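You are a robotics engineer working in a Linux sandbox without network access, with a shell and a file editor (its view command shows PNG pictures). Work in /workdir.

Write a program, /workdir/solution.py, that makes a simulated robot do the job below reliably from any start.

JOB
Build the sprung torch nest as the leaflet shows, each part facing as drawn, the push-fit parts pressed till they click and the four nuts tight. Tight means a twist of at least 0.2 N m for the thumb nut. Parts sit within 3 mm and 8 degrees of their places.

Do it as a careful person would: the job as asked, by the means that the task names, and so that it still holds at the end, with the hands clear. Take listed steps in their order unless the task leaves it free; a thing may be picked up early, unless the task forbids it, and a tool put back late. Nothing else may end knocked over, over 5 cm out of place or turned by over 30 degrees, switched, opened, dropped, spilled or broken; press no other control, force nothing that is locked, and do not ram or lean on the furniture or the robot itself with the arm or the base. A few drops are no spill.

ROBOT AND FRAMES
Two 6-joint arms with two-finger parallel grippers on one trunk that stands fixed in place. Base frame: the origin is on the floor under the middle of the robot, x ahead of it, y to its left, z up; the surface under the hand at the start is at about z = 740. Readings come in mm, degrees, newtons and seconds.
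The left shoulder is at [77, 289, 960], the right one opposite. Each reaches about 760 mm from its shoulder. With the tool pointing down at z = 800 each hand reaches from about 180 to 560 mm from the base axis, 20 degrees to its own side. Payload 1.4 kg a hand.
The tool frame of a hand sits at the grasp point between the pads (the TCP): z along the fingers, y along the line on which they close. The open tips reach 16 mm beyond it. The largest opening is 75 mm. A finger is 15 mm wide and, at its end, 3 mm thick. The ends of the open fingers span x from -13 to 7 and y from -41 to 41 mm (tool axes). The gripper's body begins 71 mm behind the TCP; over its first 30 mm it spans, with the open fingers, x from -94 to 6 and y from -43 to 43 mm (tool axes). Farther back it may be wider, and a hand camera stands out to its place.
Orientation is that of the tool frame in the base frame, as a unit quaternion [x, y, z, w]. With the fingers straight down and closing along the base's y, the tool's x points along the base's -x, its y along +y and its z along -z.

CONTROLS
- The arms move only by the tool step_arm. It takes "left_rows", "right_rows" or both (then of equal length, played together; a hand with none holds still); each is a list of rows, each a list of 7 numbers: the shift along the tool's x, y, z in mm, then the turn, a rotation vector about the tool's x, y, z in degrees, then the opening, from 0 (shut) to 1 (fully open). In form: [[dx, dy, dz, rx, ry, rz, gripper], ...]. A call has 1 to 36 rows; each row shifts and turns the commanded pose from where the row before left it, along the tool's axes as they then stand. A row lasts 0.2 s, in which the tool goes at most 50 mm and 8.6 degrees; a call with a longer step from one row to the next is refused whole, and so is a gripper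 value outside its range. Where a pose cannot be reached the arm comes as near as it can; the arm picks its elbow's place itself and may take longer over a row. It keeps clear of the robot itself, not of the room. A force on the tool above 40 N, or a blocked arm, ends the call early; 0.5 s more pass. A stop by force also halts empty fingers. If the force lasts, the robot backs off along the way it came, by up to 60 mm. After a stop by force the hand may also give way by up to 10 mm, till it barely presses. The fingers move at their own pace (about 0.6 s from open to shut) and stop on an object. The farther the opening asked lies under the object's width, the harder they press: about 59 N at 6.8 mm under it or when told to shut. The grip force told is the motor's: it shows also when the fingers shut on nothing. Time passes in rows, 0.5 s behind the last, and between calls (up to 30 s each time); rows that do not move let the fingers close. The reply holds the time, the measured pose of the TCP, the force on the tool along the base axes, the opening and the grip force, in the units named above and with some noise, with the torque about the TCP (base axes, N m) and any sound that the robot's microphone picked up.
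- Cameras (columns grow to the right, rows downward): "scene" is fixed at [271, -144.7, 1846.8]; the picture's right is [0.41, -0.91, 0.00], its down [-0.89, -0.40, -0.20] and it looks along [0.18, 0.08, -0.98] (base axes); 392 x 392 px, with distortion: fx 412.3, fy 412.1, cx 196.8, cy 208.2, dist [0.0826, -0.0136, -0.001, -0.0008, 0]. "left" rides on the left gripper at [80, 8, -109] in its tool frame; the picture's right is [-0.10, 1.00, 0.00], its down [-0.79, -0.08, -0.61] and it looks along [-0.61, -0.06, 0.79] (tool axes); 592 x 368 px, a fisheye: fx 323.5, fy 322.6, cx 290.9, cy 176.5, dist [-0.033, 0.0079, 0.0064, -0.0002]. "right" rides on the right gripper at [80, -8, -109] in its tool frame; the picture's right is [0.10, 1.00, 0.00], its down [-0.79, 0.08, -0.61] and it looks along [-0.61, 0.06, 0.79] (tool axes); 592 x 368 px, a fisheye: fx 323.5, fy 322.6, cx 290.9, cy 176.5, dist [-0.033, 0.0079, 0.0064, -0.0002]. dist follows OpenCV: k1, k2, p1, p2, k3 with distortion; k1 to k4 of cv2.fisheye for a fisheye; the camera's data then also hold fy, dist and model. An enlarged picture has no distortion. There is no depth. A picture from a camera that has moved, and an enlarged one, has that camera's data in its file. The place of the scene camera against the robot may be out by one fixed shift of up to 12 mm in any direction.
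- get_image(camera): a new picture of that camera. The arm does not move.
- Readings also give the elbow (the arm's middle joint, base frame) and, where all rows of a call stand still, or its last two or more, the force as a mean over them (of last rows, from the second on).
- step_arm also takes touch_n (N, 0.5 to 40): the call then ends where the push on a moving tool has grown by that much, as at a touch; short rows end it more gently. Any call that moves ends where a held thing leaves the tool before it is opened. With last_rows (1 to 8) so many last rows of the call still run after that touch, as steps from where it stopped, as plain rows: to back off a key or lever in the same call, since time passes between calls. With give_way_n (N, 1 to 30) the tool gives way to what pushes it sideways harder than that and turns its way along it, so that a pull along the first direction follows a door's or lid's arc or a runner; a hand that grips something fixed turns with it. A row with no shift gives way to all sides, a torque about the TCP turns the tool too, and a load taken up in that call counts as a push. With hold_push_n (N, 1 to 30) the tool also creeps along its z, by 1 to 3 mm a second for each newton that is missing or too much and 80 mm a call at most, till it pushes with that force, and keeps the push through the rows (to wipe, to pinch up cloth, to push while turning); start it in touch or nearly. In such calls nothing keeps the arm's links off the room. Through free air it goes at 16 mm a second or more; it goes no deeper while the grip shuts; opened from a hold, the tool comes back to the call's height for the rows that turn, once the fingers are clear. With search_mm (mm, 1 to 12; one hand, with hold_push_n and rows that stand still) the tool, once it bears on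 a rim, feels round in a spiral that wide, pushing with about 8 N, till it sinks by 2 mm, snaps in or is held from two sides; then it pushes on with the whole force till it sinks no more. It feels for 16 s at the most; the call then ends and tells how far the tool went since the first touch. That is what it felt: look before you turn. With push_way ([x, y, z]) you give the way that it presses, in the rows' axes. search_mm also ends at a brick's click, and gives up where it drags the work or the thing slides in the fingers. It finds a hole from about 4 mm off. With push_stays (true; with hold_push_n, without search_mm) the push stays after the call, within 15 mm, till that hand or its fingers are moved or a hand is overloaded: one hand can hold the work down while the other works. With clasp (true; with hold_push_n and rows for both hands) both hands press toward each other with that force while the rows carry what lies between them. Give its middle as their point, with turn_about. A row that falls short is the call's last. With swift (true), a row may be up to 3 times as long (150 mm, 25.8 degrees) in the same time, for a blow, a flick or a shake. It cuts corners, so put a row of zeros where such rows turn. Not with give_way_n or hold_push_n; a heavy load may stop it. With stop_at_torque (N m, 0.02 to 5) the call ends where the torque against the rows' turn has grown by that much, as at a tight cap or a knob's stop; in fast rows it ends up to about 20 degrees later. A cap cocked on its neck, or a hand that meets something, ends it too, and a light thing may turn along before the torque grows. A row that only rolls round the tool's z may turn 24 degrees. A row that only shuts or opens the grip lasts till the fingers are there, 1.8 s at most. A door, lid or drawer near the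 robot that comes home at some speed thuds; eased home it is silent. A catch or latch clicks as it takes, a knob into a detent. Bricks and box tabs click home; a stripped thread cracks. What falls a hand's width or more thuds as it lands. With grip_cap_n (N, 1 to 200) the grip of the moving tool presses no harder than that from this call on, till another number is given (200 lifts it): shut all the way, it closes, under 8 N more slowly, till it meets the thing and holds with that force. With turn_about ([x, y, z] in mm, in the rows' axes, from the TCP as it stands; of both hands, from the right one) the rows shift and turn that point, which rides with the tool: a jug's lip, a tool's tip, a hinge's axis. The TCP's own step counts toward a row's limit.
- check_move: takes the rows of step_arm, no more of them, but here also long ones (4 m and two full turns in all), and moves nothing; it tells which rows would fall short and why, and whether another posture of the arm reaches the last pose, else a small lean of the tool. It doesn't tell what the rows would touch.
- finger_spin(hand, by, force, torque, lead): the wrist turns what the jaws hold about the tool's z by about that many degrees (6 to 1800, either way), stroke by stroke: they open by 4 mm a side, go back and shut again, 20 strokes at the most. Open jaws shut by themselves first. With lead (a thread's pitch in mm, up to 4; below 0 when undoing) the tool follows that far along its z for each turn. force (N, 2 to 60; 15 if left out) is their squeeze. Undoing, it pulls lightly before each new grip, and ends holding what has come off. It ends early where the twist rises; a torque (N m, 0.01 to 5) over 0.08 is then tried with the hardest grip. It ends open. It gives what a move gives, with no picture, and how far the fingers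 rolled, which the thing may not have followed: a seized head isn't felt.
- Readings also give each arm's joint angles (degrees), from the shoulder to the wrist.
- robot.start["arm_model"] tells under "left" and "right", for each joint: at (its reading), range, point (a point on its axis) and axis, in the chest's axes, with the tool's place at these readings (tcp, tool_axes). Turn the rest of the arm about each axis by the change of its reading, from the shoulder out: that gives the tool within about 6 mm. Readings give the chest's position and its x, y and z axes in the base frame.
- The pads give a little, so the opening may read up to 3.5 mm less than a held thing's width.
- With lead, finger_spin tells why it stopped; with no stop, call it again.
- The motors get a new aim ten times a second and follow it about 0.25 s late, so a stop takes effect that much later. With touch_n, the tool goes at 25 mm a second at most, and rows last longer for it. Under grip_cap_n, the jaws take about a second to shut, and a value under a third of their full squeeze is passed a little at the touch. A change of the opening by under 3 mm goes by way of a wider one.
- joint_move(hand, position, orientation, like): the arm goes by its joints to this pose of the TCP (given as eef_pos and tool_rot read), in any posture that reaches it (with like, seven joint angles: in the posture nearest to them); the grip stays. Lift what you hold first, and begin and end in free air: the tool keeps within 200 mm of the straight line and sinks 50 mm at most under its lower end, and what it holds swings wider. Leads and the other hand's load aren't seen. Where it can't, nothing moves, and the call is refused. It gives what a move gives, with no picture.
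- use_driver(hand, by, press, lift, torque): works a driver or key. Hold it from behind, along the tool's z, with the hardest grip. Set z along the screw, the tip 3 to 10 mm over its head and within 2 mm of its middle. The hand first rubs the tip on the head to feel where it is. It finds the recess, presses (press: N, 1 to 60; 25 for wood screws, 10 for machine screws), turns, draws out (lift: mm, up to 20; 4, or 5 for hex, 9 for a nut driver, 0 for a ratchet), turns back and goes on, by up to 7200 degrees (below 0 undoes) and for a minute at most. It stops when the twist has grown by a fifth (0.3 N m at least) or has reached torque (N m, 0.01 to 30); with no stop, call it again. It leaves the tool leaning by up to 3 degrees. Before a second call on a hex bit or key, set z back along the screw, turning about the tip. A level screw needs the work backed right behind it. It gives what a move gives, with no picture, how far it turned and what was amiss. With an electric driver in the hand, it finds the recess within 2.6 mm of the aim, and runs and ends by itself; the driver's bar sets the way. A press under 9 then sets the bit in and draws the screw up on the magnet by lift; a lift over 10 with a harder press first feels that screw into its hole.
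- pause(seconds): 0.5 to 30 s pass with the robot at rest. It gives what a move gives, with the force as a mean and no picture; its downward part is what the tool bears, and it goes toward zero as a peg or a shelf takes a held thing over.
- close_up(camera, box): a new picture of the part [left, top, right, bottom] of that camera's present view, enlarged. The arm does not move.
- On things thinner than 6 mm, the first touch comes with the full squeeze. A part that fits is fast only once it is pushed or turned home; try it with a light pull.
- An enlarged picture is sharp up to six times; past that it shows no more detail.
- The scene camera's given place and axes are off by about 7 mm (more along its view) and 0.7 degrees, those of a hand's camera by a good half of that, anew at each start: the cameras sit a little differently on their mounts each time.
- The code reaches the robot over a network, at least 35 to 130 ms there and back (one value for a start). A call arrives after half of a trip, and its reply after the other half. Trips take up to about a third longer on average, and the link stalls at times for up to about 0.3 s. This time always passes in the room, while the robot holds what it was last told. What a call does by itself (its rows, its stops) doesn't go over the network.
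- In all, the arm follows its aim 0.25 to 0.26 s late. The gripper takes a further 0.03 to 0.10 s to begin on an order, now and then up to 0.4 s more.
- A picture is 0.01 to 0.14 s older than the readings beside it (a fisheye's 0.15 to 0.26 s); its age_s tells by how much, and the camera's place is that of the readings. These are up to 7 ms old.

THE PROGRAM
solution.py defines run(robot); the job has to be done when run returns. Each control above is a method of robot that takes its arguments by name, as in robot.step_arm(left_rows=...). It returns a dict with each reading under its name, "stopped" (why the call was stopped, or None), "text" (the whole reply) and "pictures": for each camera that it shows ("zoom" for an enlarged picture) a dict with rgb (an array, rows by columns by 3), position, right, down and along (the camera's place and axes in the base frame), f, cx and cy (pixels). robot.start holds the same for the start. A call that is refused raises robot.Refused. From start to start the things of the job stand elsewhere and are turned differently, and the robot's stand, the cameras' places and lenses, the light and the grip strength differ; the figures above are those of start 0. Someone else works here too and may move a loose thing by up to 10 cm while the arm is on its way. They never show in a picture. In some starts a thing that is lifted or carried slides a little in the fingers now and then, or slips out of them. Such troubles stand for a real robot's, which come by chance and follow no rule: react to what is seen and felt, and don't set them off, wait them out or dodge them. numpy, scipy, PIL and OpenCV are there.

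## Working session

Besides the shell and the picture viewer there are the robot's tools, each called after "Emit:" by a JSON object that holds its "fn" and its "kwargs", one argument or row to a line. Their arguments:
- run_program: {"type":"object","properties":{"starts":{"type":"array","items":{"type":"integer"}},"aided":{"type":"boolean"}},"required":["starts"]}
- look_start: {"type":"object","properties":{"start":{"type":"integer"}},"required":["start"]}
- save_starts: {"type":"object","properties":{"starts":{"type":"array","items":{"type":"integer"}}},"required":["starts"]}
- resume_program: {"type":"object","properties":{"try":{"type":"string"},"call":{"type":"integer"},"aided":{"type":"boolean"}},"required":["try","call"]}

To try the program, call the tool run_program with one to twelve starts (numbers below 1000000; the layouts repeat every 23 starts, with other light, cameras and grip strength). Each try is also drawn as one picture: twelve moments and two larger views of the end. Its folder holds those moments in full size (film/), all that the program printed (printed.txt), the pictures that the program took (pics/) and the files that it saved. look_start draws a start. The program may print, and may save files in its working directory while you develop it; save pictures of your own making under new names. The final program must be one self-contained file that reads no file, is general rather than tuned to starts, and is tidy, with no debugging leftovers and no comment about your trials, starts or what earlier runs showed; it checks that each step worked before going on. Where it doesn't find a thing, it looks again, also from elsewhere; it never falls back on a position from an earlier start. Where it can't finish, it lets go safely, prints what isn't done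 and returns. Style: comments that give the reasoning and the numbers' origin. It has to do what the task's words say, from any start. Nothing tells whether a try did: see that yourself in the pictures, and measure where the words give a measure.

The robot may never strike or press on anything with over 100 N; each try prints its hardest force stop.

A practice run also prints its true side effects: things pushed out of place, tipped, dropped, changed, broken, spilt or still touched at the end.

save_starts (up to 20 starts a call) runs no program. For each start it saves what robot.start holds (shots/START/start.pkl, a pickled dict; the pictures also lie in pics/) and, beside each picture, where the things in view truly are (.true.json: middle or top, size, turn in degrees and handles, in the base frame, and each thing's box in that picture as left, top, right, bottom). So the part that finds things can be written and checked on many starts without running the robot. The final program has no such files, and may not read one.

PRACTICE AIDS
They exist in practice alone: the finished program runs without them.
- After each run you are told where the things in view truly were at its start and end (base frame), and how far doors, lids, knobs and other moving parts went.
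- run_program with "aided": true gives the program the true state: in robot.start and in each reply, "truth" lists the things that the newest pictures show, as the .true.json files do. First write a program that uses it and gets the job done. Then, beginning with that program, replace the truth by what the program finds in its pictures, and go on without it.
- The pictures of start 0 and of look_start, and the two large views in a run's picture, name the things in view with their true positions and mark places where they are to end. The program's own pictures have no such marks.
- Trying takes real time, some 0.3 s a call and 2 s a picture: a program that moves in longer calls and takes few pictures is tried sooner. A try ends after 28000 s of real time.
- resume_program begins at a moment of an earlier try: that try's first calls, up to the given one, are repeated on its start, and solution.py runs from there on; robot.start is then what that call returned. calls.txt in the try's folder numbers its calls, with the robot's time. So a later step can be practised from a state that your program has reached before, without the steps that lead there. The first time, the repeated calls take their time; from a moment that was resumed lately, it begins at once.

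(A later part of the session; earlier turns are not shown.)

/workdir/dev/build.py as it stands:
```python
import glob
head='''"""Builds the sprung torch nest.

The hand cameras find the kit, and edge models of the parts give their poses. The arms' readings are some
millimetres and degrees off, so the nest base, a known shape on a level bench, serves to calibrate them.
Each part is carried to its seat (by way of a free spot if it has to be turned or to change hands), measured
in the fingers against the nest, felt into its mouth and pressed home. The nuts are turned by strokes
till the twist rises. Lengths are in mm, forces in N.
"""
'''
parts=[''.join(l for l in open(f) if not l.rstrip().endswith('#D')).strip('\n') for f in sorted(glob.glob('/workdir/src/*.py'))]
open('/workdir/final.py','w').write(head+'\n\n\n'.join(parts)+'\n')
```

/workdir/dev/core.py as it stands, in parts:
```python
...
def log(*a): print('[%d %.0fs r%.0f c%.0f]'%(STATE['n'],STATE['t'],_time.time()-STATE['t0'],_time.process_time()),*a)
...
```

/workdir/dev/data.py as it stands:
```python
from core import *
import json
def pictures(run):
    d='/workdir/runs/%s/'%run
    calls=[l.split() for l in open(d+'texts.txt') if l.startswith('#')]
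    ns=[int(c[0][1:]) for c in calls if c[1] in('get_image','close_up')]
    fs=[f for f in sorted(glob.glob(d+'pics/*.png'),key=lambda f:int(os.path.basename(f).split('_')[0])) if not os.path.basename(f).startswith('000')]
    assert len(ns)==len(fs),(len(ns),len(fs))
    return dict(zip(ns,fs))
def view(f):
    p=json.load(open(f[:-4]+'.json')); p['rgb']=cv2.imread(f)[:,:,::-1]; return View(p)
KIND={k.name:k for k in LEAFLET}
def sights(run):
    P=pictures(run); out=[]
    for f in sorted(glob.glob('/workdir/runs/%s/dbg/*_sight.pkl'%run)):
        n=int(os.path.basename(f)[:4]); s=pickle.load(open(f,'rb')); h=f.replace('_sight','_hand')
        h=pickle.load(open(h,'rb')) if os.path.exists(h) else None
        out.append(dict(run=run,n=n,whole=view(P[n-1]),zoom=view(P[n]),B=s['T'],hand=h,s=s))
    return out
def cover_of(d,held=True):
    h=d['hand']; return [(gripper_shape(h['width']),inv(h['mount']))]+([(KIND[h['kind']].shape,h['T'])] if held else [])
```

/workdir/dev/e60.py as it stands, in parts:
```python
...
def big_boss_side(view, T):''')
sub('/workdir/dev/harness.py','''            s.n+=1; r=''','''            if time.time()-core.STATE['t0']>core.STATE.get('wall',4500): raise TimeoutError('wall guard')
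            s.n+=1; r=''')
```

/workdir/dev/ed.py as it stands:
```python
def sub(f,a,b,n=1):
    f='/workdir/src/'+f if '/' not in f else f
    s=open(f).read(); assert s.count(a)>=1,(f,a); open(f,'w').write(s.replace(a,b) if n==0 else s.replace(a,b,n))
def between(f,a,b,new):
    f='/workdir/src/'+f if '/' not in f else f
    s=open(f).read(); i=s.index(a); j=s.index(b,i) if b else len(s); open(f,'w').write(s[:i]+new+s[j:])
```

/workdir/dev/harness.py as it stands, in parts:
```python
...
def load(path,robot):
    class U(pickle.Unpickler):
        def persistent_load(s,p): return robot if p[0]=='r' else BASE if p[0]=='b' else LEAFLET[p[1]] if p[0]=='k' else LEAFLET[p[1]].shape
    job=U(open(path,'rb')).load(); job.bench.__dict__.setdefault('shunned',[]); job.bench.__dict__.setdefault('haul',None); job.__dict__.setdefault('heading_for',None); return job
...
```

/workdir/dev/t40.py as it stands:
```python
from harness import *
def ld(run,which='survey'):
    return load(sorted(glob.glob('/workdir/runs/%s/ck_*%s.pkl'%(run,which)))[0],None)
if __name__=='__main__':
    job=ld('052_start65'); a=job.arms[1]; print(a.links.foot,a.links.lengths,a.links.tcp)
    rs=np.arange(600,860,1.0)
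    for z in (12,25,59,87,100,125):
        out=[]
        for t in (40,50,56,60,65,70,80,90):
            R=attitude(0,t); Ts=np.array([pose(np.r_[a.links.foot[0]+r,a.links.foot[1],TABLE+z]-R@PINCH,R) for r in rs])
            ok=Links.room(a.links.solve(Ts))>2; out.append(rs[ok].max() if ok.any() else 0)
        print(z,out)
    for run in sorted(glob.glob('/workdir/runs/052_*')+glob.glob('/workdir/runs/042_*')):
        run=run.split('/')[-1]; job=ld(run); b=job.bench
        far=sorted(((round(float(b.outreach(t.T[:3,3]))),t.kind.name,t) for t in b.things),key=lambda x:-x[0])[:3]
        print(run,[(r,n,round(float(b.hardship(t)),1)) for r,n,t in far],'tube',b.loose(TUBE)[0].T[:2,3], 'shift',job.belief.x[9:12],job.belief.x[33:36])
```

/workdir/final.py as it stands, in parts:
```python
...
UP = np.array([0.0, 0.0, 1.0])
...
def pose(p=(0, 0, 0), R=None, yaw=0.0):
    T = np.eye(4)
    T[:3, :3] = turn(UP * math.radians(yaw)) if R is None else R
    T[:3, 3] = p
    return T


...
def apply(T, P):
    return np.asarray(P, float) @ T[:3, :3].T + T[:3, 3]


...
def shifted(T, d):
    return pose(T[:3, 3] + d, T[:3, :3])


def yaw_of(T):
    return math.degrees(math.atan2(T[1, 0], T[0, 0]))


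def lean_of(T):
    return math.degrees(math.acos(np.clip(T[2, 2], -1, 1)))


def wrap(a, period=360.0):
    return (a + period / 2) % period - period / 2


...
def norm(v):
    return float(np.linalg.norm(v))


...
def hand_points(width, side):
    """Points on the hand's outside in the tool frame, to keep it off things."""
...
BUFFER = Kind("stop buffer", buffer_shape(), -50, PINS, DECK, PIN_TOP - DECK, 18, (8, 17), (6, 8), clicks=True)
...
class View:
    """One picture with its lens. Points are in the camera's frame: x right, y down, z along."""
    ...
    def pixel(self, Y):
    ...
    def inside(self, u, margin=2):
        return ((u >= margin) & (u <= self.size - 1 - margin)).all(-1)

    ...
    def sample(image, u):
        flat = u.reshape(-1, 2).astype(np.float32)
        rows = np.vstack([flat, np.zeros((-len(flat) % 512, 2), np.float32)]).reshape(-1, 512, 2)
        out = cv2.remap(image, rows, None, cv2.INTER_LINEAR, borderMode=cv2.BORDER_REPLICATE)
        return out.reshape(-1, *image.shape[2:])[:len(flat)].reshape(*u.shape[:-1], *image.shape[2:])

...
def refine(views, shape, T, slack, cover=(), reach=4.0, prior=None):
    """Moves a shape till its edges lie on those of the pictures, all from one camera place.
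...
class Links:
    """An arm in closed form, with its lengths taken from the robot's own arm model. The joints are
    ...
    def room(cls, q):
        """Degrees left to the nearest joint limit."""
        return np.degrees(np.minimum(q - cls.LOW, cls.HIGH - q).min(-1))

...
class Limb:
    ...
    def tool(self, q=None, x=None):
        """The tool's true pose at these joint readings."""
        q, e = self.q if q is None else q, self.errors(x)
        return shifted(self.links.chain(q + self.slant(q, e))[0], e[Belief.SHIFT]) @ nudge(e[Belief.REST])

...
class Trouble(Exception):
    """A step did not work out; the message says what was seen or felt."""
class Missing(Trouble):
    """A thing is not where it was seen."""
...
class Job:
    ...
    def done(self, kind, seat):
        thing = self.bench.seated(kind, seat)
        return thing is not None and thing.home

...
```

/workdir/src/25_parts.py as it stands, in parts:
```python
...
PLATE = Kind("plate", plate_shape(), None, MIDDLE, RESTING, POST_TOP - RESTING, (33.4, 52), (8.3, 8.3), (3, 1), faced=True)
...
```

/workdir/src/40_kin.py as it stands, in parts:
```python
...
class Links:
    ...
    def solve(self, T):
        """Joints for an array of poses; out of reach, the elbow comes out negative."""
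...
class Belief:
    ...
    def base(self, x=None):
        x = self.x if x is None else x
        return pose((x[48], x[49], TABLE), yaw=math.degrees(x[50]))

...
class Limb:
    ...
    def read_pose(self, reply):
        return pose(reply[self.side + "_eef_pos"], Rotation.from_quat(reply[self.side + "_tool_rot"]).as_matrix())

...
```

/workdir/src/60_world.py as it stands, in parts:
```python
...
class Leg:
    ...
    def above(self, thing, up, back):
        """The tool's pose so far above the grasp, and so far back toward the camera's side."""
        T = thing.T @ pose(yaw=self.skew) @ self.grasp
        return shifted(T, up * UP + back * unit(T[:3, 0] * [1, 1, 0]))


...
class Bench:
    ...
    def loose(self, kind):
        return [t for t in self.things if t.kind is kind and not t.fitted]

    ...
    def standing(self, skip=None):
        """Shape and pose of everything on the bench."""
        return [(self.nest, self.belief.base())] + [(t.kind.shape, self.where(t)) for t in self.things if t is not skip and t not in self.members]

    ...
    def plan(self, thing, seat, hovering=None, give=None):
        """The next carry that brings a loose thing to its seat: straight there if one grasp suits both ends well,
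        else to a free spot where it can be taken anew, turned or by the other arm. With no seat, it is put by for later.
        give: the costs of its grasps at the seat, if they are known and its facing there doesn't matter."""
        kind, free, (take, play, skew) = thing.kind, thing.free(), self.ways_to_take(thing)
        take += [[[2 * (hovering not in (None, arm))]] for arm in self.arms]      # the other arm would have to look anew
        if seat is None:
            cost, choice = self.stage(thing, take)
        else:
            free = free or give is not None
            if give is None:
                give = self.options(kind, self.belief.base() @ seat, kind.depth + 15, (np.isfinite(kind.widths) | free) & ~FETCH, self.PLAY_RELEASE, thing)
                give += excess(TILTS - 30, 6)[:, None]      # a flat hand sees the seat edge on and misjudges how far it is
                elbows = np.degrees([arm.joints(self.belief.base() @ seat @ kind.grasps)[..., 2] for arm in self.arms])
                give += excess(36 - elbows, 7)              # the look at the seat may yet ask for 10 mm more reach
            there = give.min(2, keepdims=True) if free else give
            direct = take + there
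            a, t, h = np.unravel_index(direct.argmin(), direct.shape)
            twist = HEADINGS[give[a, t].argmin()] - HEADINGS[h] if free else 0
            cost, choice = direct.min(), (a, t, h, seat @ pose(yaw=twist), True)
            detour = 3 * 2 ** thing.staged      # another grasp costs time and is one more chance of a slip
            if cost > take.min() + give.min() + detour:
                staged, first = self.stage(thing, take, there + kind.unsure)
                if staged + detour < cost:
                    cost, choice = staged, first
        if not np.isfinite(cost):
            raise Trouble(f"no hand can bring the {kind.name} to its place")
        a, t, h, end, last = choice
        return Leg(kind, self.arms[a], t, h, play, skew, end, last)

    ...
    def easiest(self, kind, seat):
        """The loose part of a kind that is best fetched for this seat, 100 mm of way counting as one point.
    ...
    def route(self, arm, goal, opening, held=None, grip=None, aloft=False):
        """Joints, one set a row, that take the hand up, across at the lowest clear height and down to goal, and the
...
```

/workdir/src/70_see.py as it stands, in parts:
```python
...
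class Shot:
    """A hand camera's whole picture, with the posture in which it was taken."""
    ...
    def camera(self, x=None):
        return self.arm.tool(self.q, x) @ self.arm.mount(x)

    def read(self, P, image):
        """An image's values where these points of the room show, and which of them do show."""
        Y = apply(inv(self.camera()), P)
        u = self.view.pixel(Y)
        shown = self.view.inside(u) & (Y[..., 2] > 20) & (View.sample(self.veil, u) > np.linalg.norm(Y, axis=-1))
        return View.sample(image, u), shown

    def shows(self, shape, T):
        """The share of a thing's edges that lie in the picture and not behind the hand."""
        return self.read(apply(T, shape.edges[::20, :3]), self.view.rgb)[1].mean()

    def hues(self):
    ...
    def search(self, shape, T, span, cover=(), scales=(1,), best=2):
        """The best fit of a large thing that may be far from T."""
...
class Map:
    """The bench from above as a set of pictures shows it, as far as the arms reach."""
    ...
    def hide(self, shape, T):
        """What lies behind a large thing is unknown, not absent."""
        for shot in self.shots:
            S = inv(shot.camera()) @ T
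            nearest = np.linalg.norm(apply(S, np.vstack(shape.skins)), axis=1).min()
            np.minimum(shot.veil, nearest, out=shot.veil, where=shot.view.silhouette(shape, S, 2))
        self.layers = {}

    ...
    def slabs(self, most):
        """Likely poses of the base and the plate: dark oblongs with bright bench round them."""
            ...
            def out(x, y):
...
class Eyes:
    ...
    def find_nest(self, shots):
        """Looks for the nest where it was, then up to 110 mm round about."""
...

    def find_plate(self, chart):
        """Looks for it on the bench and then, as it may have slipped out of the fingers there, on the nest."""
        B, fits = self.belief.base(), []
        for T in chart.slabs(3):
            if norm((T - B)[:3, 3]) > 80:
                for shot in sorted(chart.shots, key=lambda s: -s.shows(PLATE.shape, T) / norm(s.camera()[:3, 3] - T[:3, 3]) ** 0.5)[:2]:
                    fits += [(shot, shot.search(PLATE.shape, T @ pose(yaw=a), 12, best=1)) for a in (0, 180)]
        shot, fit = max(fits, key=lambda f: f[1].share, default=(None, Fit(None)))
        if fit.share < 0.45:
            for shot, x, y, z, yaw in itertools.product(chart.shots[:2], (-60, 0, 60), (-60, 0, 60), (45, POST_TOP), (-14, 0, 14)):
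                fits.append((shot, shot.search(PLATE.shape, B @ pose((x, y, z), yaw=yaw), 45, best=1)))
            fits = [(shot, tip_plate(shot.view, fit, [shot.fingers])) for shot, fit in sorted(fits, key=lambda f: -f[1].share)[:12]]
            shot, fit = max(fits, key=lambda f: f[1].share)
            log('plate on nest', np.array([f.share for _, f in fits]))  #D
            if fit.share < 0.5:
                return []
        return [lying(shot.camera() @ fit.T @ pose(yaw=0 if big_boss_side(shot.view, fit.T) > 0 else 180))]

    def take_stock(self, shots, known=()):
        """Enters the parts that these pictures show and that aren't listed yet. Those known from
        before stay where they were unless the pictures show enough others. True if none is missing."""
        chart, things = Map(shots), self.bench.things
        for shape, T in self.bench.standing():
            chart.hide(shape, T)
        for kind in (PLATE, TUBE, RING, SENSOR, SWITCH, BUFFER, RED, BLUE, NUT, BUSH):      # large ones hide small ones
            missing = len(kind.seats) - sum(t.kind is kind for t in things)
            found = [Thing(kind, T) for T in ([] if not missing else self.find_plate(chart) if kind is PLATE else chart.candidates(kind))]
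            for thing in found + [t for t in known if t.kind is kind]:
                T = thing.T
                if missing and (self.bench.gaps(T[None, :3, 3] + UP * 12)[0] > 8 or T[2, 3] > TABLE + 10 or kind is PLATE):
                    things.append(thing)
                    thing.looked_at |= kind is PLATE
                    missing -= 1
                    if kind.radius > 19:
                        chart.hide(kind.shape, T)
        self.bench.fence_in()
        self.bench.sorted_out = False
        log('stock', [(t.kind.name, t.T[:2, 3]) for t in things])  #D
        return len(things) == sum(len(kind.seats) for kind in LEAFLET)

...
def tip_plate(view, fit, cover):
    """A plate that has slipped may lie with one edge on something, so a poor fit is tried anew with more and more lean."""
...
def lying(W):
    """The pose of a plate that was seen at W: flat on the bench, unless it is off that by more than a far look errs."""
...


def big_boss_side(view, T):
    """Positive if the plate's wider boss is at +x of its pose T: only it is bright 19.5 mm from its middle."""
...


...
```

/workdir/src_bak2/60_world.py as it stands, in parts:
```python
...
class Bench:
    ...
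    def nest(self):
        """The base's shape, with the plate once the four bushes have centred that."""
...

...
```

```bash
cd /workdir; cat src/30_view.py; sed -n 110,217p src/50_arm.py; cat src/90_run.py; cat dev/core.py
```

```text
# ---------------------------------------------------------------- pictures and pose fitting

class View:
    """One picture with its lens. Points are in the camera's frame: x right, y down, z along."""
    BARE = 323.5                    # focal length of a hand camera's own picture, from the task

    def __init__(self, pic):
        self.focal = np.array([pic["f"], pic.get("fy", pic["f"])])
        self.centre = np.array([pic["cx"], pic["cy"]])
        self.model, self.dist = pic.get("model"), pic.get("dist")
        self.given = pose(pic["position"], Rotation.from_matrix(np.c_[pic["right"], pic["down"], pic["along"]]).as_matrix())
        self.rgb = cv2.GaussianBlur(pic["rgb"].astype(np.float32), (0, 0), 0.7)
        self.size = np.array(self.rgb.shape[1::-1])
        # Brightness and two colour differences. Colour counts for more, as shadows leave it alone.
        mix = np.array([[0.3, 0.5, 0.2], [1.2, -1.2, 0], [0, -1.2, 1.2]], np.float32)
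        self.tint = cv2.transform(self.rgb, mix)

    def pixel(self, Y):
        if self.model == "fisheye":
            r = np.maximum(np.hypot(Y[..., 0], Y[..., 1]), 1e-9)
            a = np.arctan2(r, Y[..., 2])
            xy = Y[..., :2] * (a * np.polyval([*self.dist[::-1], 1], a * a) / r)[..., None]
        else:
            xy = Y[..., :2] / np.maximum(Y[..., 2:], 1e-3)
            if self.dist is not None:
                k1, k2, p1, p2, k3 = self.dist
                x, y, r2 = xy[..., 0], xy[..., 1], (xy ** 2).sum(-1)
                s = np.polyval([k3, k2, k1, 1], np.minimum(r2, 2))
                xy = np.stack([x * s + 2 * p1 * x * y + p2 * (r2 + 2 * x * x),
                               y * s + p1 * (r2 + 2 * y * y) + 2 * p2 * x * y], -1)
        return xy * self.focal + self.centre

    def ray(self, u):
        """Unit rays of pixels: the lens law undone by iteration."""
        want = (np.asarray(u, float) - self.centre) / self.focal
        xy = want.copy()
        for _ in range(8):
            if self.model == "fisheye":
                a = np.linalg.norm(xy, axis=-1, keepdims=True)
                Y = np.concatenate([xy * np.sinc(a / math.pi), np.cos(a)], -1)
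            else:
                Y = np.concatenate([xy, np.ones_like(xy[..., :1])], -1)
            xy = xy + want - (self.pixel(Y) - self.centre) / self.focal
        return unit(Y)

    def inside(self, u, margin=2):
        return ((u >= margin) & (u <= self.size - 1 - margin)).all(-1)

    @staticmethod
    def sample(image, u):
        flat = u.reshape(-1, 2).astype(np.float32)
        rows = np.vstack([flat, np.zeros((-len(flat) % 512, 2), np.float32)]).reshape(-1, 512, 2)
        out = cv2.remap(image, rows, None, cv2.INTER_LINEAR, borderMode=cv2.BORDER_REPLICATE)
        return out.reshape(-1, *image.shape[2:])[:len(flat)].reshape(*u.shape[:-1], *image.shape[2:])

    def silhouette(self, shape, T, grow=0):
        """The pixels that a shape at pose T covers, made wider by grow pixels."""
        mask = np.zeros(self.rgb.shape[:2], np.uint8)
        for skin in shape.skins:
            Y = apply(T, skin)
            Y = Y[unit(Y)[:, 2] > 0.05]
            if len(Y) > 2:
                cv2.fillConvexPoly(mask, cv2.convexHull(np.round(self.pixel(Y)).astype(np.int32)), 1)
        return cv2.dilate(mask, np.ones((2 * grow + 1,) * 2, np.uint8)) > 0

    def trace(self, shape, T, cover=(), most=500):
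        """The visible edge points of a shape at pose T: points, pixels, inward normals, tones, weights.
        cover lists the (shape, pose) of things that may stand in front; they get 1.5 mm of margin."""
        eye = inv(T)[:3, 3]
        E = shape.outline(eye)
        Y = apply(T, E[:, :3])
        keep = (Y[:, 2] > 20) & self.inside(self.pixel(Y), 3)
        E = E[keep][::max(1, keep.sum() // (2 * most))]
        E = E[~shape.hides(eye, E[:, :3])]
        for other, To in cover:
            E = E[~other.hides(inv(To)[:3, 3], apply(inv(To) @ T, E[:, :3]), 1.5)]
        u = self.pixel(apply(T, E[:, :3]))
        along = self.pixel(apply(T, E[:, :3] + 0.1 * E[:, 3:6])) - u
        n = unit(along)[:, ::-1] * [1, -1]
        n *= np.where(((self.pixel(apply(T, E[:, :3] + 0.1 * E[:, 6:9])) - u) * n).sum(1) < 0, -1, 1)[:, None]
        # An edge seen end on crowds its points together: they count by the length that shows.
        length = np.linalg.norm(along, axis=1)
        weight = E[:, 10] * np.minimum(1, length / max(np.median(length), 1e-9)) if len(E) else length
        return E[:, :3], u, n, E[:, 9], weight

    def contrast(self, u, n, tone, steps):
        """Strength of an edge at each of these steps along each normal, in grey levels a pixel."""
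        at = u[:, None] + steps[:, None] * n[:, None]
        slope = (self.sample(self.tint, at + 0.75 * n[:, None]) - self.sample(self.tint, at - 0.75 * n[:, None])) / 1.5
        return np.linalg.norm(slope, axis=-1) * (slope[..., 0] * tone[:, None] >= 0)


class Fit:
    """A fitted pose in the camera's frame, the share of the edges that were found where it puts
    them, and the information matrix of a nudge in the shape's own frame."""

    def __init__(self, T, share=0.0, info=None):
        self.T, self.share, self.info = T, share, np.zeros((6, 6)) if info is None else info


def refine(views, shape, T, slack, cover=(), reach=4.0, prior=None):
    """Moves a shape till its edges lie on those of the pictures, all from one camera place.
    slack: expected error of the prior pose, three mm and three degrees in the shape's frame.
    reach: how far from the edges T may be, in pixels of the bare camera."""
    prior = T if prior is None else prior
    hold = np.diag(1 / np.r_[slack[:3], np.radians(slack[3:])] ** 2)
    fit = Fit(T)
    for far in [reach * k for k in (1, 0.7, 0.45, 0.3, 0.2) if reach * k > 1] + [1.0, 0.7, 0.7]:
        rows = []
        for view in views:
            P, u, n, tone, weight = view.trace(shape, T, cover)
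            if len(P) < 8:
                continue
            zoom = view.focal[0] / View.BARE
            span = max(2.0, far * zoom)
            steps = np.arange(-span - 0.5, span + 0.6, 0.5)
            g = view.contrast(u, n, tone, steps)
            # The strongest peak wins, with a leaning to near ones; a parabola gives its exact place.
            peak = (g[:, 1:-1] >= g[:, :-2]) & (g[:, 1:-1] > g[:, 2:])
            vote = np.sqrt(g[:, 1:-1]) * peak * np.exp(-0.7 * (steps[1:-1] / span) ** 2)
            k, i = vote.argmax(1) + 1, np.arange(len(g))
            lo, mid, hi = g[i, k - 1], g[i, k], g[i, k + 1]
            s = steps[k] + 0.25 * (lo - hi) / np.minimum(lo - 2 * mid + hi, -1e-6)
            seen = np.clip((mid - 1.5) / 4, 0, 1) * (vote.max(1) > 0)      # grain reaches about 1.5
            Y = apply(T, P)
            pull = np.stack([((view.pixel(Y + 0.01 * T[:3, a]) - u) * n).sum(1) / 0.01 for a in range(3)], 1)
            # Points of one picture err together, so a whole picture counts as some 40 of them.
            sigma = 0.25 + 0.09 * zoom
            rows.append((np.c_[pull, np.cross(P, pull)] / sigma, s * (seen > 0) / sigma, seen, weight,
                         weight * min(1, 40 / weight.sum()), np.full(len(s), max(1.2, 0.3 * span / sigma))))
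        if not rows:
            return Fit(T)
        A, r, seen, weight, count, scale = (np.concatenate(c) for c in zip(*rows))
        off, x = six(inv(prior) @ T), np.zeros(6)
        for _ in range(4):
            w = count * seen / (1 + ((r - A @ x) / scale) ** 2) ** 2
            info = A.T @ (A * w[:, None])
            x = np.linalg.solve(info + hold, A.T @ (w * r) - hold @ off)
        T = T @ nudge(x)
        fit = Fit(T, float((weight * np.minimum(1, 2 * seen) * (np.abs(r - A @ x) < 2.2)).sum() / weight.sum()), info)
    return fit


def slide(view, shape, T, span, cover=(), best=1, scored=False, steps=28):
    """Finds a shape up to span pixels from where T puts it: its outline is slid over the picture.
    Gives the best few poses, each T swung about the camera."""
    _, u, n, tone, weight = view.trace(shape, T, cover, 5 * steps)
    if len(u) < 8:
        return [(T, 0.0) if scored else T]
    step = max(1.0, span / steps)
    soft = cv2.GaussianBlur(view.tint, (0, 0), 0.6 * step)
    grid = np.arange(-span, span + 0.1, step)
    d = np.stack(np.meshgrid(grid, grid), -1)
    at = u + d[:, :, None]
    slope = view.sample(soft, at + step * n) - view.sample(soft, at - step * n)
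    g = np.linalg.norm(slope, axis=-1) * (slope[..., 0] * tone >= 0)
    score = ((g / (g + 15)) * view.inside(at) * weight).sum(-1).astype(np.float32)
    tops = np.argwhere(score >= cv2.dilate(score, np.ones((5, 5))))
    tops = sorted(tops, key=lambda k: -score[tuple(k)])[:best]
    mid = view.ray(u.mean(0))
    poses = [pose(R=turn(np.cross(mid, view.ray(u.mean(0) + d[tuple(k)])))) @ T for k in tops]
    return [(S, score[tuple(k)] / weight.sum()) for S, k in zip(poses, tops)] if scored else poses


def find_near(view, shape, T, slack, cover):
    """The best fit of a large thing within some millimetres of T. Long parallel edges let a fit
    stick to the wrong ones, so it starts from more and more places till the match is good."""
    fits = []
    for step, good in ((0, 0.6), (3.5, 0.42), (8, 0)):
        starts = [T @ pose((x, y, 0)) for x, y in rect(step, step)] if step else [T]
        starts += slide(view, shape, T, 14 + 3 * step, cover)
        fits += [refine([view], shape, S, slack, cover, 10, T) for S in starts]
        fit = max(fits, key=lambda f: f.share - 0.004 * norm((f.T - T)[:3, 3]))
        if fit.share > good:
            break
    return fit
        self.learn_trail(aims[-2] - self.bend, before, np.vstack([before, path])[-5:][0])
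        self.way = np.zeros(6)

    def learn_trail(self, aim, before, recent):
        """A Kalman step from the joints that were sliding when the move ended. More than 2 degrees isn't friction."""
        if np.abs(aim - self.q - self.trail[:6] - self.way * self.trail[6:]).max() > math.radians(2):
            log('  no trail', np.degrees(aim - self.q))  #D
            return
        self.doubt[:6, :6] += np.diag((0.2 * self.DRAG) ** 2) * min(1, 0.1 + norm(self.q - before))
        slid = (self.q - recent) * self.way > 3 * self.LEAST
        H = np.c_[np.eye(6), np.diag(self.way)][slid]
        spread = np.linalg.pinv(self.links.chain(self.q)[1])[slid] * self.JITTER
        noise = spread @ spread.T + np.diag((0.15 * self.DRAG[slid]) ** 2)
        gain = self.doubt @ H.T @ np.linalg.inv(H @ self.doubt @ H.T + noise)
        self.trail += gain @ ((aim - self.q)[slid] - H @ self.trail)
        self.doubt -= gain @ H @ self.doubt

    def trim(self, goal, P):
        """A small, exact move toward goal, without the elbow unless the arm's stretch is out by over 4 mm. The place of
        the point P and the turn about the vertical count most: a lean of 1 degree weighs as much as 0.7 mm."""
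        T, start, use = self.tool(), self.q, [0, 1, 3, 4, 5]
        q = Links.confine(self.joints(goal[None])[0])
        if abs(math.cos(q[2] / 2) - math.cos(start[2] / 2)) * self.links.lengths[1:3].sum() > 4:
            self.glide(self.line(goal, 2))
            return
        J = np.vstack([self.rates(P), self.links.chain(start)[1][3:]])[:, use]
        weights, step = np.array([1, 1, 0.6, 40, 40, 90]), np.zeros(6)
        step[use] = np.linalg.lstsq(J * weights[:, None], weights * np.r_[apply(goal @ inv(T), P) - P, unturn(goal @ inv(T))], rcond=None)[0]
        self.glide(np.array([start + step]))
        for urge in (1, 2, 3):          # friction changes with the posture, so a joint that hasn't stirred is asked for more
            stuck = (np.abs(step) > 5 * self.LEAST) & (np.abs(self.q - start) < 0.3 * np.abs(step))
            if stuck.any():
                log('  stuck', urge, np.degrees(step * stuck))  #D
                self.glide(np.array([np.where(stuck, start + step + urge * np.clip(step, -self.DRAG, self.DRAG) * 0.7, self.q)]))

    def creep(self, turns, forces):
        """Turns only the fine joints, from where they stand, while pressing down with these forces.
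        A joint that has been still for three rows rests in the middle of its friction."""
        steps = np.zeros((len(turns), 6))
        steps[:, self.FINE] = turns
        moves = np.sign(np.diff(steps, axis=0, prepend=0))
        for k in (1, 2):
            moves[1:] = np.where(moves[1:] == 0, moves[:-1], moves[1:])
        bends = self.sag(self.q) - np.outer(forces, self.links.chain(self.q)[1][2] / self.STIFF)
        self.way, self.bend = moves[-1], bends[-1]
        self.send(self.q + steps + self.trail[:6] + moves * self.trail[6:] + bends, [self.opening] * len(steps))

    def peck(self, P, mouth, sway, force):
        """Sets the point P down just short of mouth, wipes it outward with about 1 N and a sway to
        both sides, so that it drops in where it passes the mouth, and presses it on with force."""
        rates, out = self.rates(P)[:, self.FINE], unit((P - self.links.foot) * [1, 1, 0])
        down = np.array([-1 / rates[2, 0], 0, 0])           # a millimetre of the shoulder's arc
        land = np.linalg.solve(rates, mouth - 1.5 * out - P)
        clear = min(land[0] / down[0], P[2] - mouth[2])
        lift = max(5, 4 - clear) if clear < 2.5 else 0
        aimed, borne = land * [0, 1, 1] - lift * down, land + 4 * down
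        turns = [*np.linspace(0 * down, -lift * down, 4)[[1, 2, 3, 3] if lift else []]]
        turns += [*np.linspace(-lift * down, aimed, 3)[[1, 2, 2]], *np.linspace(aimed, borne, 3 + int((borne - aimed)[0] / down[0] / 2.2))[1:]]
        k = np.arange(1, 29)[:, None]
        wipe = out * 3 * np.minimum(k / 20, 1) + np.cross(UP, out) * sway * np.sin(k * math.pi / 4) - UP * np.maximum(k / 28, (k - 18) / 2.5)
        turns += [*(borne + np.linalg.solve(rates, wipe.T).T)]
        self.creep(turns, force * np.clip(np.arange(-len(turns), 0) / 7 + 1.2, 0, 1))

    def press(self, P, force):
        """Presses the point P down, a little along the fingers, which spares the soft wrist.
        False, with nothing done, if a joint would bend by over 8 degrees: at 10 the robot calls it blocked."""
        way = unit(0.6 * self.tool()[:3, 2] - UP)
        arm = P - self.tool()[:3, 3]
        if np.abs(self.rates(P).T @ way * force / self.STIFF).max() > math.radians(8):
            return False
        self.follow([self.q] * 4, force=force * way, torque=np.cross(arm, force * way))
        return True

    def rates(self, P):
        """How a point of the room that rides with the tool moves with each joint, mm a radian."""
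        J = self.links.chain(self.q)[1]
        return J[:3] + np.cross(J[3:].T, P - self.tool()[:3, 3]).T

    def line(self, goal, pace, start=None):
        """Joints along the straight way of the tool to goal, pace mm a row."""
        start = self.tool() if start is None else start
        step = six(inv(start) @ goal)
        n = math.ceil(max(norm(step[:3]), 300 * norm(step[3:]), 1e-9) / pace)
        return Links.confine(self.joints(np.array([blend(start, goal, k / n) for k in range(1, n + 1)])))

    def miss(self, goal):
        """How far the tool is from goal, with half a finger's length of leverage on its turn."""
        step = six(inv(self.tool()) @ goal)
        return norm(step[:3]) + 30 * norm(step[3:])

    def rest(self, seconds=0.5):
        """Lets the arm settle, as before a look: a picture may be a quarter of a second old."""
        self.take(self.listen(self.robot.pause(seconds=seconds)))

    def set_opening(self, opening):
        self.send([self.aim], [opening])

    def grasp(self, name, *widths):
        """Shuts the fingers on something of one of these widths; the pads give by about 1.5 mm."""
        self.set_opening(0)
        log('  width', self.width, widths)  #D
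        if np.abs(self.width + 1.5 - np.array(widths)).min() > 3.5:
            raise Missing(f"the fingers closed on {self.width:.0f} mm, not on the {name}")

    def ease(self):
        """Takes the load off the joints where they stand, so that the hand won't jump when it lets go."""
        self.bend, self.way = self.sag(self.q), np.zeros(6)
        self.send([self.q + self.trail[:6] + self.bend], [self.opening])
# ---------------------------------------------------------------- the job

def run(robot):
    job = Job(robot)
    try:
        job.eyes.survey()
        for kind in LEAFLET:
            for seat in kind.seats:
                job.install(kind, seat)
    except (Trouble, robot.Refused) as trouble:
        print(f"Cannot go on: {trouble}")
    job.recover(search=False)
    left = job.left_to_do()
    print("Not done: " + ", ".join(left) if left else "The nest is built.")
import glob,os,pickle,sys
_d=os.path.dirname(os.path.abspath(__file__))
for _f in sorted(glob.glob(_d+'/../src/*.py')):
    exec(compile(open(_f).read(),_f,'exec'))
from mont import mont
np.set_printoptions(precision=2,suppress=True,linewidth=170)
def draw(view,items,scale=1,crop=None,flip=True):
    im=np.clip(view.rgb[:,:,::-1],0,255).astype(np.uint8).copy()
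    if scale!=1: im=cv2.resize(im,None,fx=scale,fy=scale,interpolation=cv2.INTER_CUBIC)
    for it in items:
        sh,T=it[:2]; cover=it[2] if len(it)>2 else ()
        _,u,n,_,_=view.trace(sh,T,cover,300)
        for x,y in np.round((u+.5)*scale-.5).astype(int): im[y,x]=(255,0,255)
    return im[::-1,::-1].copy() if flip else im
import time as _time
STATE=dict(t=0,n=0,k=0,show=False,t0=_time.time())
def log(*a): print('[%d %.0fs r%.0f c%.0f]'%(STATE['n'],STATE['t'],_time.time()-STATE['t0'],_time.process_time()),*a)
def mmdeg(T): x=six(T); return np.r_[x[:3],np.degrees(x[3:])].round(1)
def describe(arm,T):
    z=T[:3,2]; y=T[:3,1]; h=math.degrees(math.atan2(-y[0],y[1])); t=math.degrees(math.atan2(z[0]*math.cos(math.radians(h))+z[1]*math.sin(math.radians(h)),-z[2]))
    return '(%.0f,%.0f) h%.0f t%.0f q%s'%(T[0,3],T[1,3],h,t,np.degrees(arm.joints(T[None])[0]).round().astype(int))
def show(name,view,items,data=None):
    if not STATE['show']: return
    os.makedirs('dbg',exist_ok=True); base='dbg/%04d_%s'%(STATE['n'],name)
    cv2.imwrite(base+'.jpg',draw(view,items),[1,85])
    if data is not None: pickle.dump(data,open(base+'.pkl','wb'))
def spy(job,tw):
    if not STATE.get('spy') or tw<0.14: return ''
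    r=job.robot.get_image(camera='scene'); 
    return [(t['name'][-4:],t['centre'],t['yaw'],t.get('tilt')) for t in r.get('truth',[]) if STATE['spy'](t)]
```

```bash
cd /workdir/dev; cat > t90.py <<'E'
from t40 import *
from data import *
import re,ast
CASES={'057_start56':((71,105,164),(539,-56,782),-88),'057_start57':((71,129),(561,-41,805),-97),'057_start58':((79,139),(617,-26,762),-125),'057_start66':((67,101,133),(618,25,764),-93),'057_start68':((74,132),(625,41,764),-98)}
def shots_of(job,run,end):
    P=pictures(run); t=open('/workdir/runs/%s/texts.txt'%run).read(); out=[]
    for blk in t.split('\n#'):
        blk=blk.lstrip('#'); n=int(blk.split()[0]); head=blk.split('\n')[0]
        if n>end: break
        for a in job.arms:
            g=lambda k:re.search(a.side+'_'+k+r': (.*)',blk)
            if g('eef_pos'):
                r={a.side+'_'+k:ast.literal_eval(g(k)[1]) for k in('eef_pos','tool_rot','gripper_width')}
                a.q=a.links.solve(a.read_pose(r)); a.width=r[a.side+'_gripper_width']
        if 'get_image' in head and 'scene' not in head:
            a=job.arms['right' in head]; p=json.load(open(P[n][:-4]+'.json')); p['rgb']=cv2.imread(P[n])[:,:,::-1]; out.append((n,Shot(a,p)))
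    return [s for n,s in out[-13:]]
if __name__=='__main__':
  for run in sys.argv[1:]:
    ends,c,yaw=CASES[run]
    for end in ends[:2]:
        job=ld(run); shots=shots_of(job,run,end); t0=time.time()
        job.eyes.find_nest(shots)
        job.bench.things[:]=[]; chart=Map(shots)
        for shape,T in job.bench.standing(): chart.hide(shape,T)
        r=job.eyes.find_plate(chart)
        print('RESULT',run,end,[(apply(W,UP*12)-c,round(wrap(yaw_of(W)-yaw)),round(lean_of(W))) for W in r],round(time.time()-t0),flush=True)
E
python3 - <<'E'
import sys; sys.path.insert(0,'/workdir/dev')
from ed import *
f='/workdir/src/70_see.py'
s=open(f).read()
a=s.index('    def find_plate(self, chart):'); b=s.index('    def take_stock(')
new='''    def find_plate(self, chart):
        """Looks for it flat on the bench and then, as it may have slipped out of the fingers, on or against the nest."""
        def facing(T):
            return sorted(chart.shots, key=lambda s: -s.shows(PLATE.shape, T) / norm(s.camera()[:3, 3] - T[:3, 3]) ** 0.5)

        def merit(shot, fit):
            return fit.share * shot.shows(PLATE.shape, shot.camera() @ fit.T)

        def backing(shot, fit):
            """A chance match holds in one picture alone, so the fit is tried in three others too."""
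            W = shot.camera() @ fit.T
            merits = [merit(s, refine([s.view], PLATE.shape, inv(s.camera()) @ W, [6, 6, 6, 2, 2, 2], [s.fingers], 8))
                      for s in [s for s in facing(W) if s is not shot][:3]]
            return np.mean([merit(shot, fit)] + sorted(merits)[-2:])

        B = self.belief.base()
        fits = [(shot, shot.search(PLATE.shape, T @ pose(yaw=yaw), 12, best=1))
                for T in chart.slabs(3) if norm((T - B)[:3, 3]) > 80 for shot in facing(T)[:2] for yaw in (0, 180)]
        shot, fit = max(fits, key=lambda f: f[1].share, default=(None, Fit(None)))
        if fit.share < 0.45:
            moves = itertools.product(facing(shifted(B, UP * POST_TOP))[:3], (-60, 0, 60), (-60, 0, 60), (15, 45), (-28, -14, 0, 14, 28))
            fits += [(shot, shot.search(PLATE.shape, B @ pose((x, y, z), yaw=yaw), 45, best=1)) for shot, x, y, z, yaw in moves]
            fits = [(shot, tip_plate(shot.view, fit, [shot.fingers])) for shot, fit in sorted(fits, key=lambda f: -merit(*f))[:16]]
            scores = [backing(*f) for f in fits]
            shot, fit = fits[np.argmax(scores)]
            log('plate on nest', np.array([merit(*f) for f in fits]), np.array(scores))  #D
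            if max(scores) < 0.4:
                return []
        return [lying(shot.camera() @ fit.T @ pose(yaw=0 if big_boss_side(shot.view, fit.T) > 0 else 180))]

'''
open(f,'w').write(s[:a]+new+s[b:])
E
export OMP_NUM_THREADS=1 OPENBLAS_NUM_THREADS=1
(timeout 280 python3 t90.py 057_start56 057_start57 > /tmp/p1.txt 2>&1 &) ; timeout 280 python3 t90.py 057_start58 057_start66 057_start68 > /tmp/p2.txt 2>&1; cat /tmp/p1.txt /tmp/p2.txt
```

```text
[0 0s r1 c2] nest 0.45 [-1.4  0.7 -2.3 -0.2 -0.7  0.3]
[0 0s r42 c42] plate on nest [0.33 0.28 0.33 0.26 0.33 0.29 0.25 0.23 0.27 0.29 0.24 0.22 0.25 0.24 0.22 0.23] [0.25 0.21 0.26 0.23 0.27 0.24 0.24 0.2  0.22 0.24 0.22 0.19 0.27 0.22 0.2  0.21]
RESULT 057_start56 71 [] 41
[0 0s r43 c43] nest 0.43 [-0.5  0.3 -2.4 -0.3 -0.6  0.2]
[0 0s r85 c84] plate on nest [0.33 0.28 0.32 0.25 0.26 0.33 0.24 0.22 0.26 0.3  0.26 0.23 0.27 0.26 0.24 0.22] [0.25 0.26 0.27 0.24 0.22 0.28 0.25 0.18 0.2  0.27 0.2  0.2  0.2  0.24 0.2  0.22]
RESULT 057_start56 105 [] 42
[0 0s r86 c85] nest 0.54 [-0.7  0.6 -1.3  0.2 -0.2  0.1]
[0 0s r128 c127] plate on nest [0.22 0.22 0.24 0.3  0.25 0.25 0.22 0.23 0.19 0.21 0.19 0.18 0.17 0.24 0.18 0.22] [0.19 0.21 0.18 0.23 0.19 0.28 0.19 0.2  0.17 0.2  0.15 0.17 0.15 0.29 0.17 0.17]
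RESULT 057_start57 71 [] 43
[0 0s r1 c2] nest 0.78 [ 0.2  1.2 -0.5 -0.1 -0.  -0.1]
[0 0s r38 c38] plate on nest [0.42 0.56 0.37 0.49 0.56 0.3  0.29 0.5  0.26 0.27 0.27 0.42 0.25 0.5  0.23 0.23] [0.34 0.54 0.31 0.54 0.54 0.23 0.27 0.54 0.19 0.27 0.18 0.47 0.17 0.52 0.22 0.18]
RESULT 057_start58 79 [(array([1.4 , 1.42, 1.4 ]), 0, 8)] 37
[0 0s r39 c39] nest 0.79 [-0.1  0.4 -0.4 -0.2 -0.1  0. ]
RESULT 057_start58 139 [(array([2.47, 3.05, 1.94]), 0, 8)] 1
[0 0s r40 c40] nest 0.78 [ 2.4  0.8 -0.8 -0.1 -0.1 -0. ]
[0 0s r80 c79] plate on nest [0.36 0.3  0.32 0.42 0.34 0.26 0.23 0.24 0.23 0.28 0.25 0.47 0.25 0.26 0.2  0.25] [0.3  0.24 0.27 0.42 0.29 0.22 0.2  0.2  0.16 0.23 0.21 0.42 0.2  0.17 0.2  0.17]
RESULT 057_start66 67 [(array([-14.03,  -5.65,   3.11]), -1, 16)] 40
[0 0s r81 c80] nest 0.78 [ 2.6  0.3 -1.4 -0.2 -0.2 -0.1]
[0 0s r121 c120] plate on nest [0.32 0.31 0.37 0.31 0.43 0.34 0.43 0.26 0.24 0.23 0.26 0.39 0.25 0.25 0.43 0.21] [0.26 0.28 0.4  0.27 0.45 0.28 0.45 0.2  0.19 0.21 0.22 0.43 0.19 0.21 0.45 0.13]
RESULT 057_start66 101 [(array([-12.38,  -4.68,   1.92]), 0, 16)] 41
[0 0s r122 c120] nest 0.78 [ 2.1  0.2 -0.3 -0.2 -0.1  0. ]
[0 0s r161 c159] plate on nest [0.47 0.26 0.29 0.25 0.28 0.24 0.23 0.23 0.45 0.52 0.23 0.52 0.24 0.23 0.21 0.19] [0.47 0.19 0.26 0.21 0.21 0.22 0.2  0.19 0.42 0.47 0.21 0.47 0.19 0.17 0.16 0.19]
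RESULT 057_start68 74 [(array([ 3.3 , -3.1 ,  1.87]), -1, 12)] 40
[0 0s r163 c160] nest 0.79 [ 2.2  0.8  0.2 -0.1 -0.2 -0. ]
RESULT 057_start68 132 [(array([ 3.41, -4.06,  1.83]), -1, 12)] 1
```

```bash
cd /workdir/dev; python3 - <<'E'
import sys; sys.path.insert(0,'/workdir/dev')
f='/workdir/src/70_see.py'
s=open(f).read()
def rep(a,b):
    global s
    assert s.count(a)==1,(a,s.count(a)); s=s.replace(a,b)
rep('''        """The share of a thing's edges that lie in the picture and not behind the hand."""
        return self.read(apply(T, shape.edges[::20, :3]), self.view.rgb)[1].mean()
''','''        """The share of a thing's edges that lie in the picture and not behind anything."""
        return self.read(apply(T, shape.edges[::20, :3]), self.view.rgb)[1].mean()

    def frames(self, shape, T):
        """The same where only the hand hides it."""
        u = self.view.pixel(apply(inv(self.camera()) @ T, shape.edges[::20, :3]))
        return (self.view.inside(u) & (View.sample(self.veil, u) > 0)).mean()
''')
rep('''key=lambda s: -s.shows(PLATE.shape, T) / norm(s.camera()[:3, 3] - T[:3, 3]) ** 0.5)

''','''key=lambda s: -s.frames(PLATE.shape, T) / norm(s.camera()[:3, 3] - T[:3, 3]) ** 0.5)

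''')
rep("fit.share * shot.shows(PLATE.shape, shot.camera() @ fit.T)","fit.share * shot.frames(PLATE.shape, shot.camera() @ fit.T)")
rep("(15, 45), (-28, -14, 0, 14, 28))","(25, 55), (-28, -14, 0, 14, 28))")
open(f,'w').write(s)
E
grep -n "POST_TOP\b" ../src/25_parts.py | head -3; grep -n "^PLATE" ../src/25_parts.py
export OMP_NUM_THREADS=1 OPENBLAS_NUM_THREADS=1
(timeout 280 python3 t90.py 057_start56  > /tmp/p1.txt 2>&1 &) ; timeout 280 python3 t90.py 057_start57 > /tmp/p2.txt 2>&1; sleep 3; cat /tmp/p1.txt /tmp/p2.txt
```

```text
5:DECK, POST_TOP, PIN_TOP, POCKET_TOP = 17.7, 78.0, 29.7, 24.65
26:        s.drum(4, DECK, 60, x, y).drum(3.85, 60, POST_TOP - 2.5, x, y, weight=0.5).circle(2.96, POST_TOP, x, y, weight=3)
124:RED = Kind("red spring", spring_shape(), 0, [p for p in POSTS if p[0] < 0], DECK, POST_TOP - DECK, 19, (10, 22), (6, 8))
8:PLATE_WEIGHT = 4.3                  # N: 160 cubic cm of aluminium; the other parts weigh too little to matter
126:PLATE = Kind("plate", plate_shape(), None, MIDDLE, RESTING, POST_TOP - RESTING, (33.4, 52), (8.3, 8.3), (3, 1), faced=True)
127:PLATE.grasps[:, HEADINGS % 180 == 0, 2, 3] -= 4            # lengthwise, the pads hold its waist and not its socket
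[0 0s r1 c2] nest 0.45 [-1.4  0.7 -2.3 -0.2 -0.7  0.3]
[0 0s r33 c33] plate on nest [0.58 0.57 0.57 0.52 0.63 0.51 0.48 0.48 0.44 0.45 0.62 0.58 0.45 0.6  0.44 0.51] [0.54 0.55 0.55 0.49 0.57 0.51 0.54 0.54 0.32 0.33 0.56 0.54 0.32 0.56 0.31 0.51]
RESULT 057_start56 71 [(array([-9.48, -3.31,  0.99]), -1, 1)] 32
[0 0s r33 c33] nest 0.43 [-0.5  0.3 -2.4 -0.3 -0.6  0.2]
[0 0s r60 c60] plate on nest [0.6  0.59 0.6  0.49 0.48 0.49 0.48 0.57 0.56 0.58 0.6  0.61 0.45 0.33 0.5  0.49] [0.55 0.55 0.55 0.51 0.51 0.51 0.51 0.54 0.53 0.54 0.55 0.55 0.3  0.25 0.51 0.51]
RESULT 057_start56 105 [(array([-10.3 ,  -2.27,   1.77]), -1, 1)] 27
[0 0s r1 c2] nest 0.54 [-0.7  0.6 -1.3  0.2 -0.2  0.1]
[0 0s r37 c38] plate on nest [0.37 0.48 0.37 0.48 0.48 0.5  0.48 0.49 0.48 0.33 0.49 0.32 0.45 0.65 0.65 0.51] [0.21 0.44 0.24 0.42 0.42 0.54 0.47 0.48 0.45 0.2  0.54 0.2  0.53 0.53 0.54 0.54]
RESULT 057_start57 71 [(array([-3.87, -2.42,  2.67]), -1, 18)] 37
[0 0s r38 c39] nest 0.52 [-0.9  0.9 -1.4  0.2 -0.4  0.1]
[0 0s r72 c72] plate on nest [0.48 0.38 0.37 0.38 0.39 0.37 0.48 0.51 0.52 0.48 0.5  0.46 0.64 0.47 0.64 0.38] [0.53 0.21 0.29 0.2  0.21 0.29 0.52 0.53 0.53 0.53 0.53 0.54 0.53 0.54 0.52 0.24]
RESULT 057_start57 129 [(array([-0.41, -0.81,  1.47]), 0, 19)] 34
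```

```bash
cd /workdir/dev; python3 - <<'E'
def edit(f,pairs):
    s=open(f).read()
    for a,b in pairs:
        assert s.count(a)==1,(a,s.count(a)); s=s.replace(a,b)
    open(f,'w').write(s)
edit('/workdir/src/70_see.py',[('def facing(T):','def facing(T, share=Shot.frames):'),('-s.frames(PLATE.shape, T) / norm','-share(s, PLATE.shape, T) / norm'),('for shot in facing(T)[:2] for yaw','for shot in facing(T, Shot.shows)[:2] for yaw')])
edit('/workdir/src/60_world.py',[('raise Trouble(f"no hand can bring the {kind.name} to its place")','raise Missing(f"no hand can bring the {kind.name} to its place from where it seems to be")')])
E
cat > t91.py <<'E'
from t40 import *
for ck,goalq in (('0128_limit_switch',(32.4,17.4,140.2-13,-18.9,80.4,-17.4)),('0145_stop_buffer',None)):
    job=load('/workdir/runs/057_start63/ck_%s.pkl'%ck,None); b=job.bench; a=job.arms[0]
    bufs=b.loose(BUFFER); tgt=min(bufs,key=lambda t:norm(t.T[:2,3]-[325,231]))
    seat=next(s for s in BUFFER.seats if not job.done(BUFFER,s)); th=b.easiest(BUFFER,seat); leg=b.plan(th,seat)
    goal=leg.above(th,30,8); path,_=b.route(leg.arm,goal,leg.opening+14)
    print(ck,leg.arm.side,th.T[:2,3],len(path),np.degrees(leg.arm.q).round())
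    pts=hand_points(40,'left')
    print([int(np.linalg.norm(apply(leg.arm.tool(q),pts)-tgt.T[:3,3]-UP*25,axis=1).min()) for q in path])
    print([int(leg.arm.tool(q)[2,3]) for q in path])
    p,_=b.route(leg.arm,goal,leg.arm.width,aloft=True); print('aloft',[tuple(leg.arm.tool(q)[:3,3].round().astype(int).tolist()) for q in p[::3]],Links.room(p).min())
E
python3 t91.py; python3 build.py; python3 undef.py; wc -l ../final.py; grep -n -i "start [0-9]\|trial\|earlier run\|log(\|STATE\|show(" ../final.py | head
```

```text
0128_limit_switch left [380.  84.] 18 [-9. -7. 94. 82. -3. -5.]
[203, 192, 179, 166, 151, 137, 125, 116, 111, 110, 111, 111, 96, 84, 75, 68, 63, 63]
[983, 973, 960, 947, 932, 916, 901, 885, 870, 855, 842, 830, 820, 811, 804, 798, 794, 794]
aloft [(307, 266, 986), (331, 242, 960), (355, 207, 928), (370, 167, 897), (374, 129, 873), (372, 101, 858)] 13.683684176201076
0145_stop_buffer left [328. 232.] 25 [-27.  71.  26.  40.  11.  19.]
[236, 241, 247, 243, 237, 230, 223, 214, 205, 196, 188, 181, 174, 167, 162, 143, 119, 98, 80, 68, 62, 62, 48, 35, 25]
[809, 824, 839, 841, 843, 845, 848, 850, 853, 855, 857, 858, 858, 858, 857, 855, 853, 851, 848, 845, 842, 839, 824, 809, 794]
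aloft [(630, 1, 812), (630, 1, 865), (619, 11, 900), (599, 40, 911), (560, 81, 922), (503, 128, 927), (435, 174, 923), (369, 211, 912), (320, 235, 900)] 0.0
unused local a in sleeve
unused local thick in hand_points
unused local across in hand_points
unused local y in hand_points
unused local t in __init__
unused local fetch in __init__
unused local Y in refine
unused local mid in slide
unused local k in creep
unused local heading in close_view
unused local gap in in_path
unused local cost in plan_strokes
unused local r in route
unused local z in route
unused local P in layer
unused local least in candidates
unused local shot in colour_match
unused local C in cover
unused local cover in find_nest
unused local arm in calibrate
unused local backing in find_plate
unused local prior in locate
unused local scales in locate
unused local lean in in_hand
unused local reach in in_hand
unused local a in notches
unused local P in wriggle
unused local T in wriggle
unused globals {'run'}
never read {'y'}
never set {'Refused', 'from_quat', 'equations', 'get_image', 'step_arm', 'as_matrix', 'from_matrix', 'close_up', 'pause', 'start', 'as_rotvec'}
2420 ../final.py
584:    # The stated ranges (the bent forearm moves two of them by 14 degrees) less 4 degrees for friction.
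1402:    L = np.log(view.rgb + 8)
```

```bash
cd /workdir; rm -f abort; cp -r src src_bak11; cp final.py final_v11.py; cp final.py solution.py; python3 -c "
import importlib.util as u; s=u.spec_from_file_location('s','solution.py'); m=u.module_from_spec(s); s.loader.exec_module(m); print('ok')"
```

```text
ok
```

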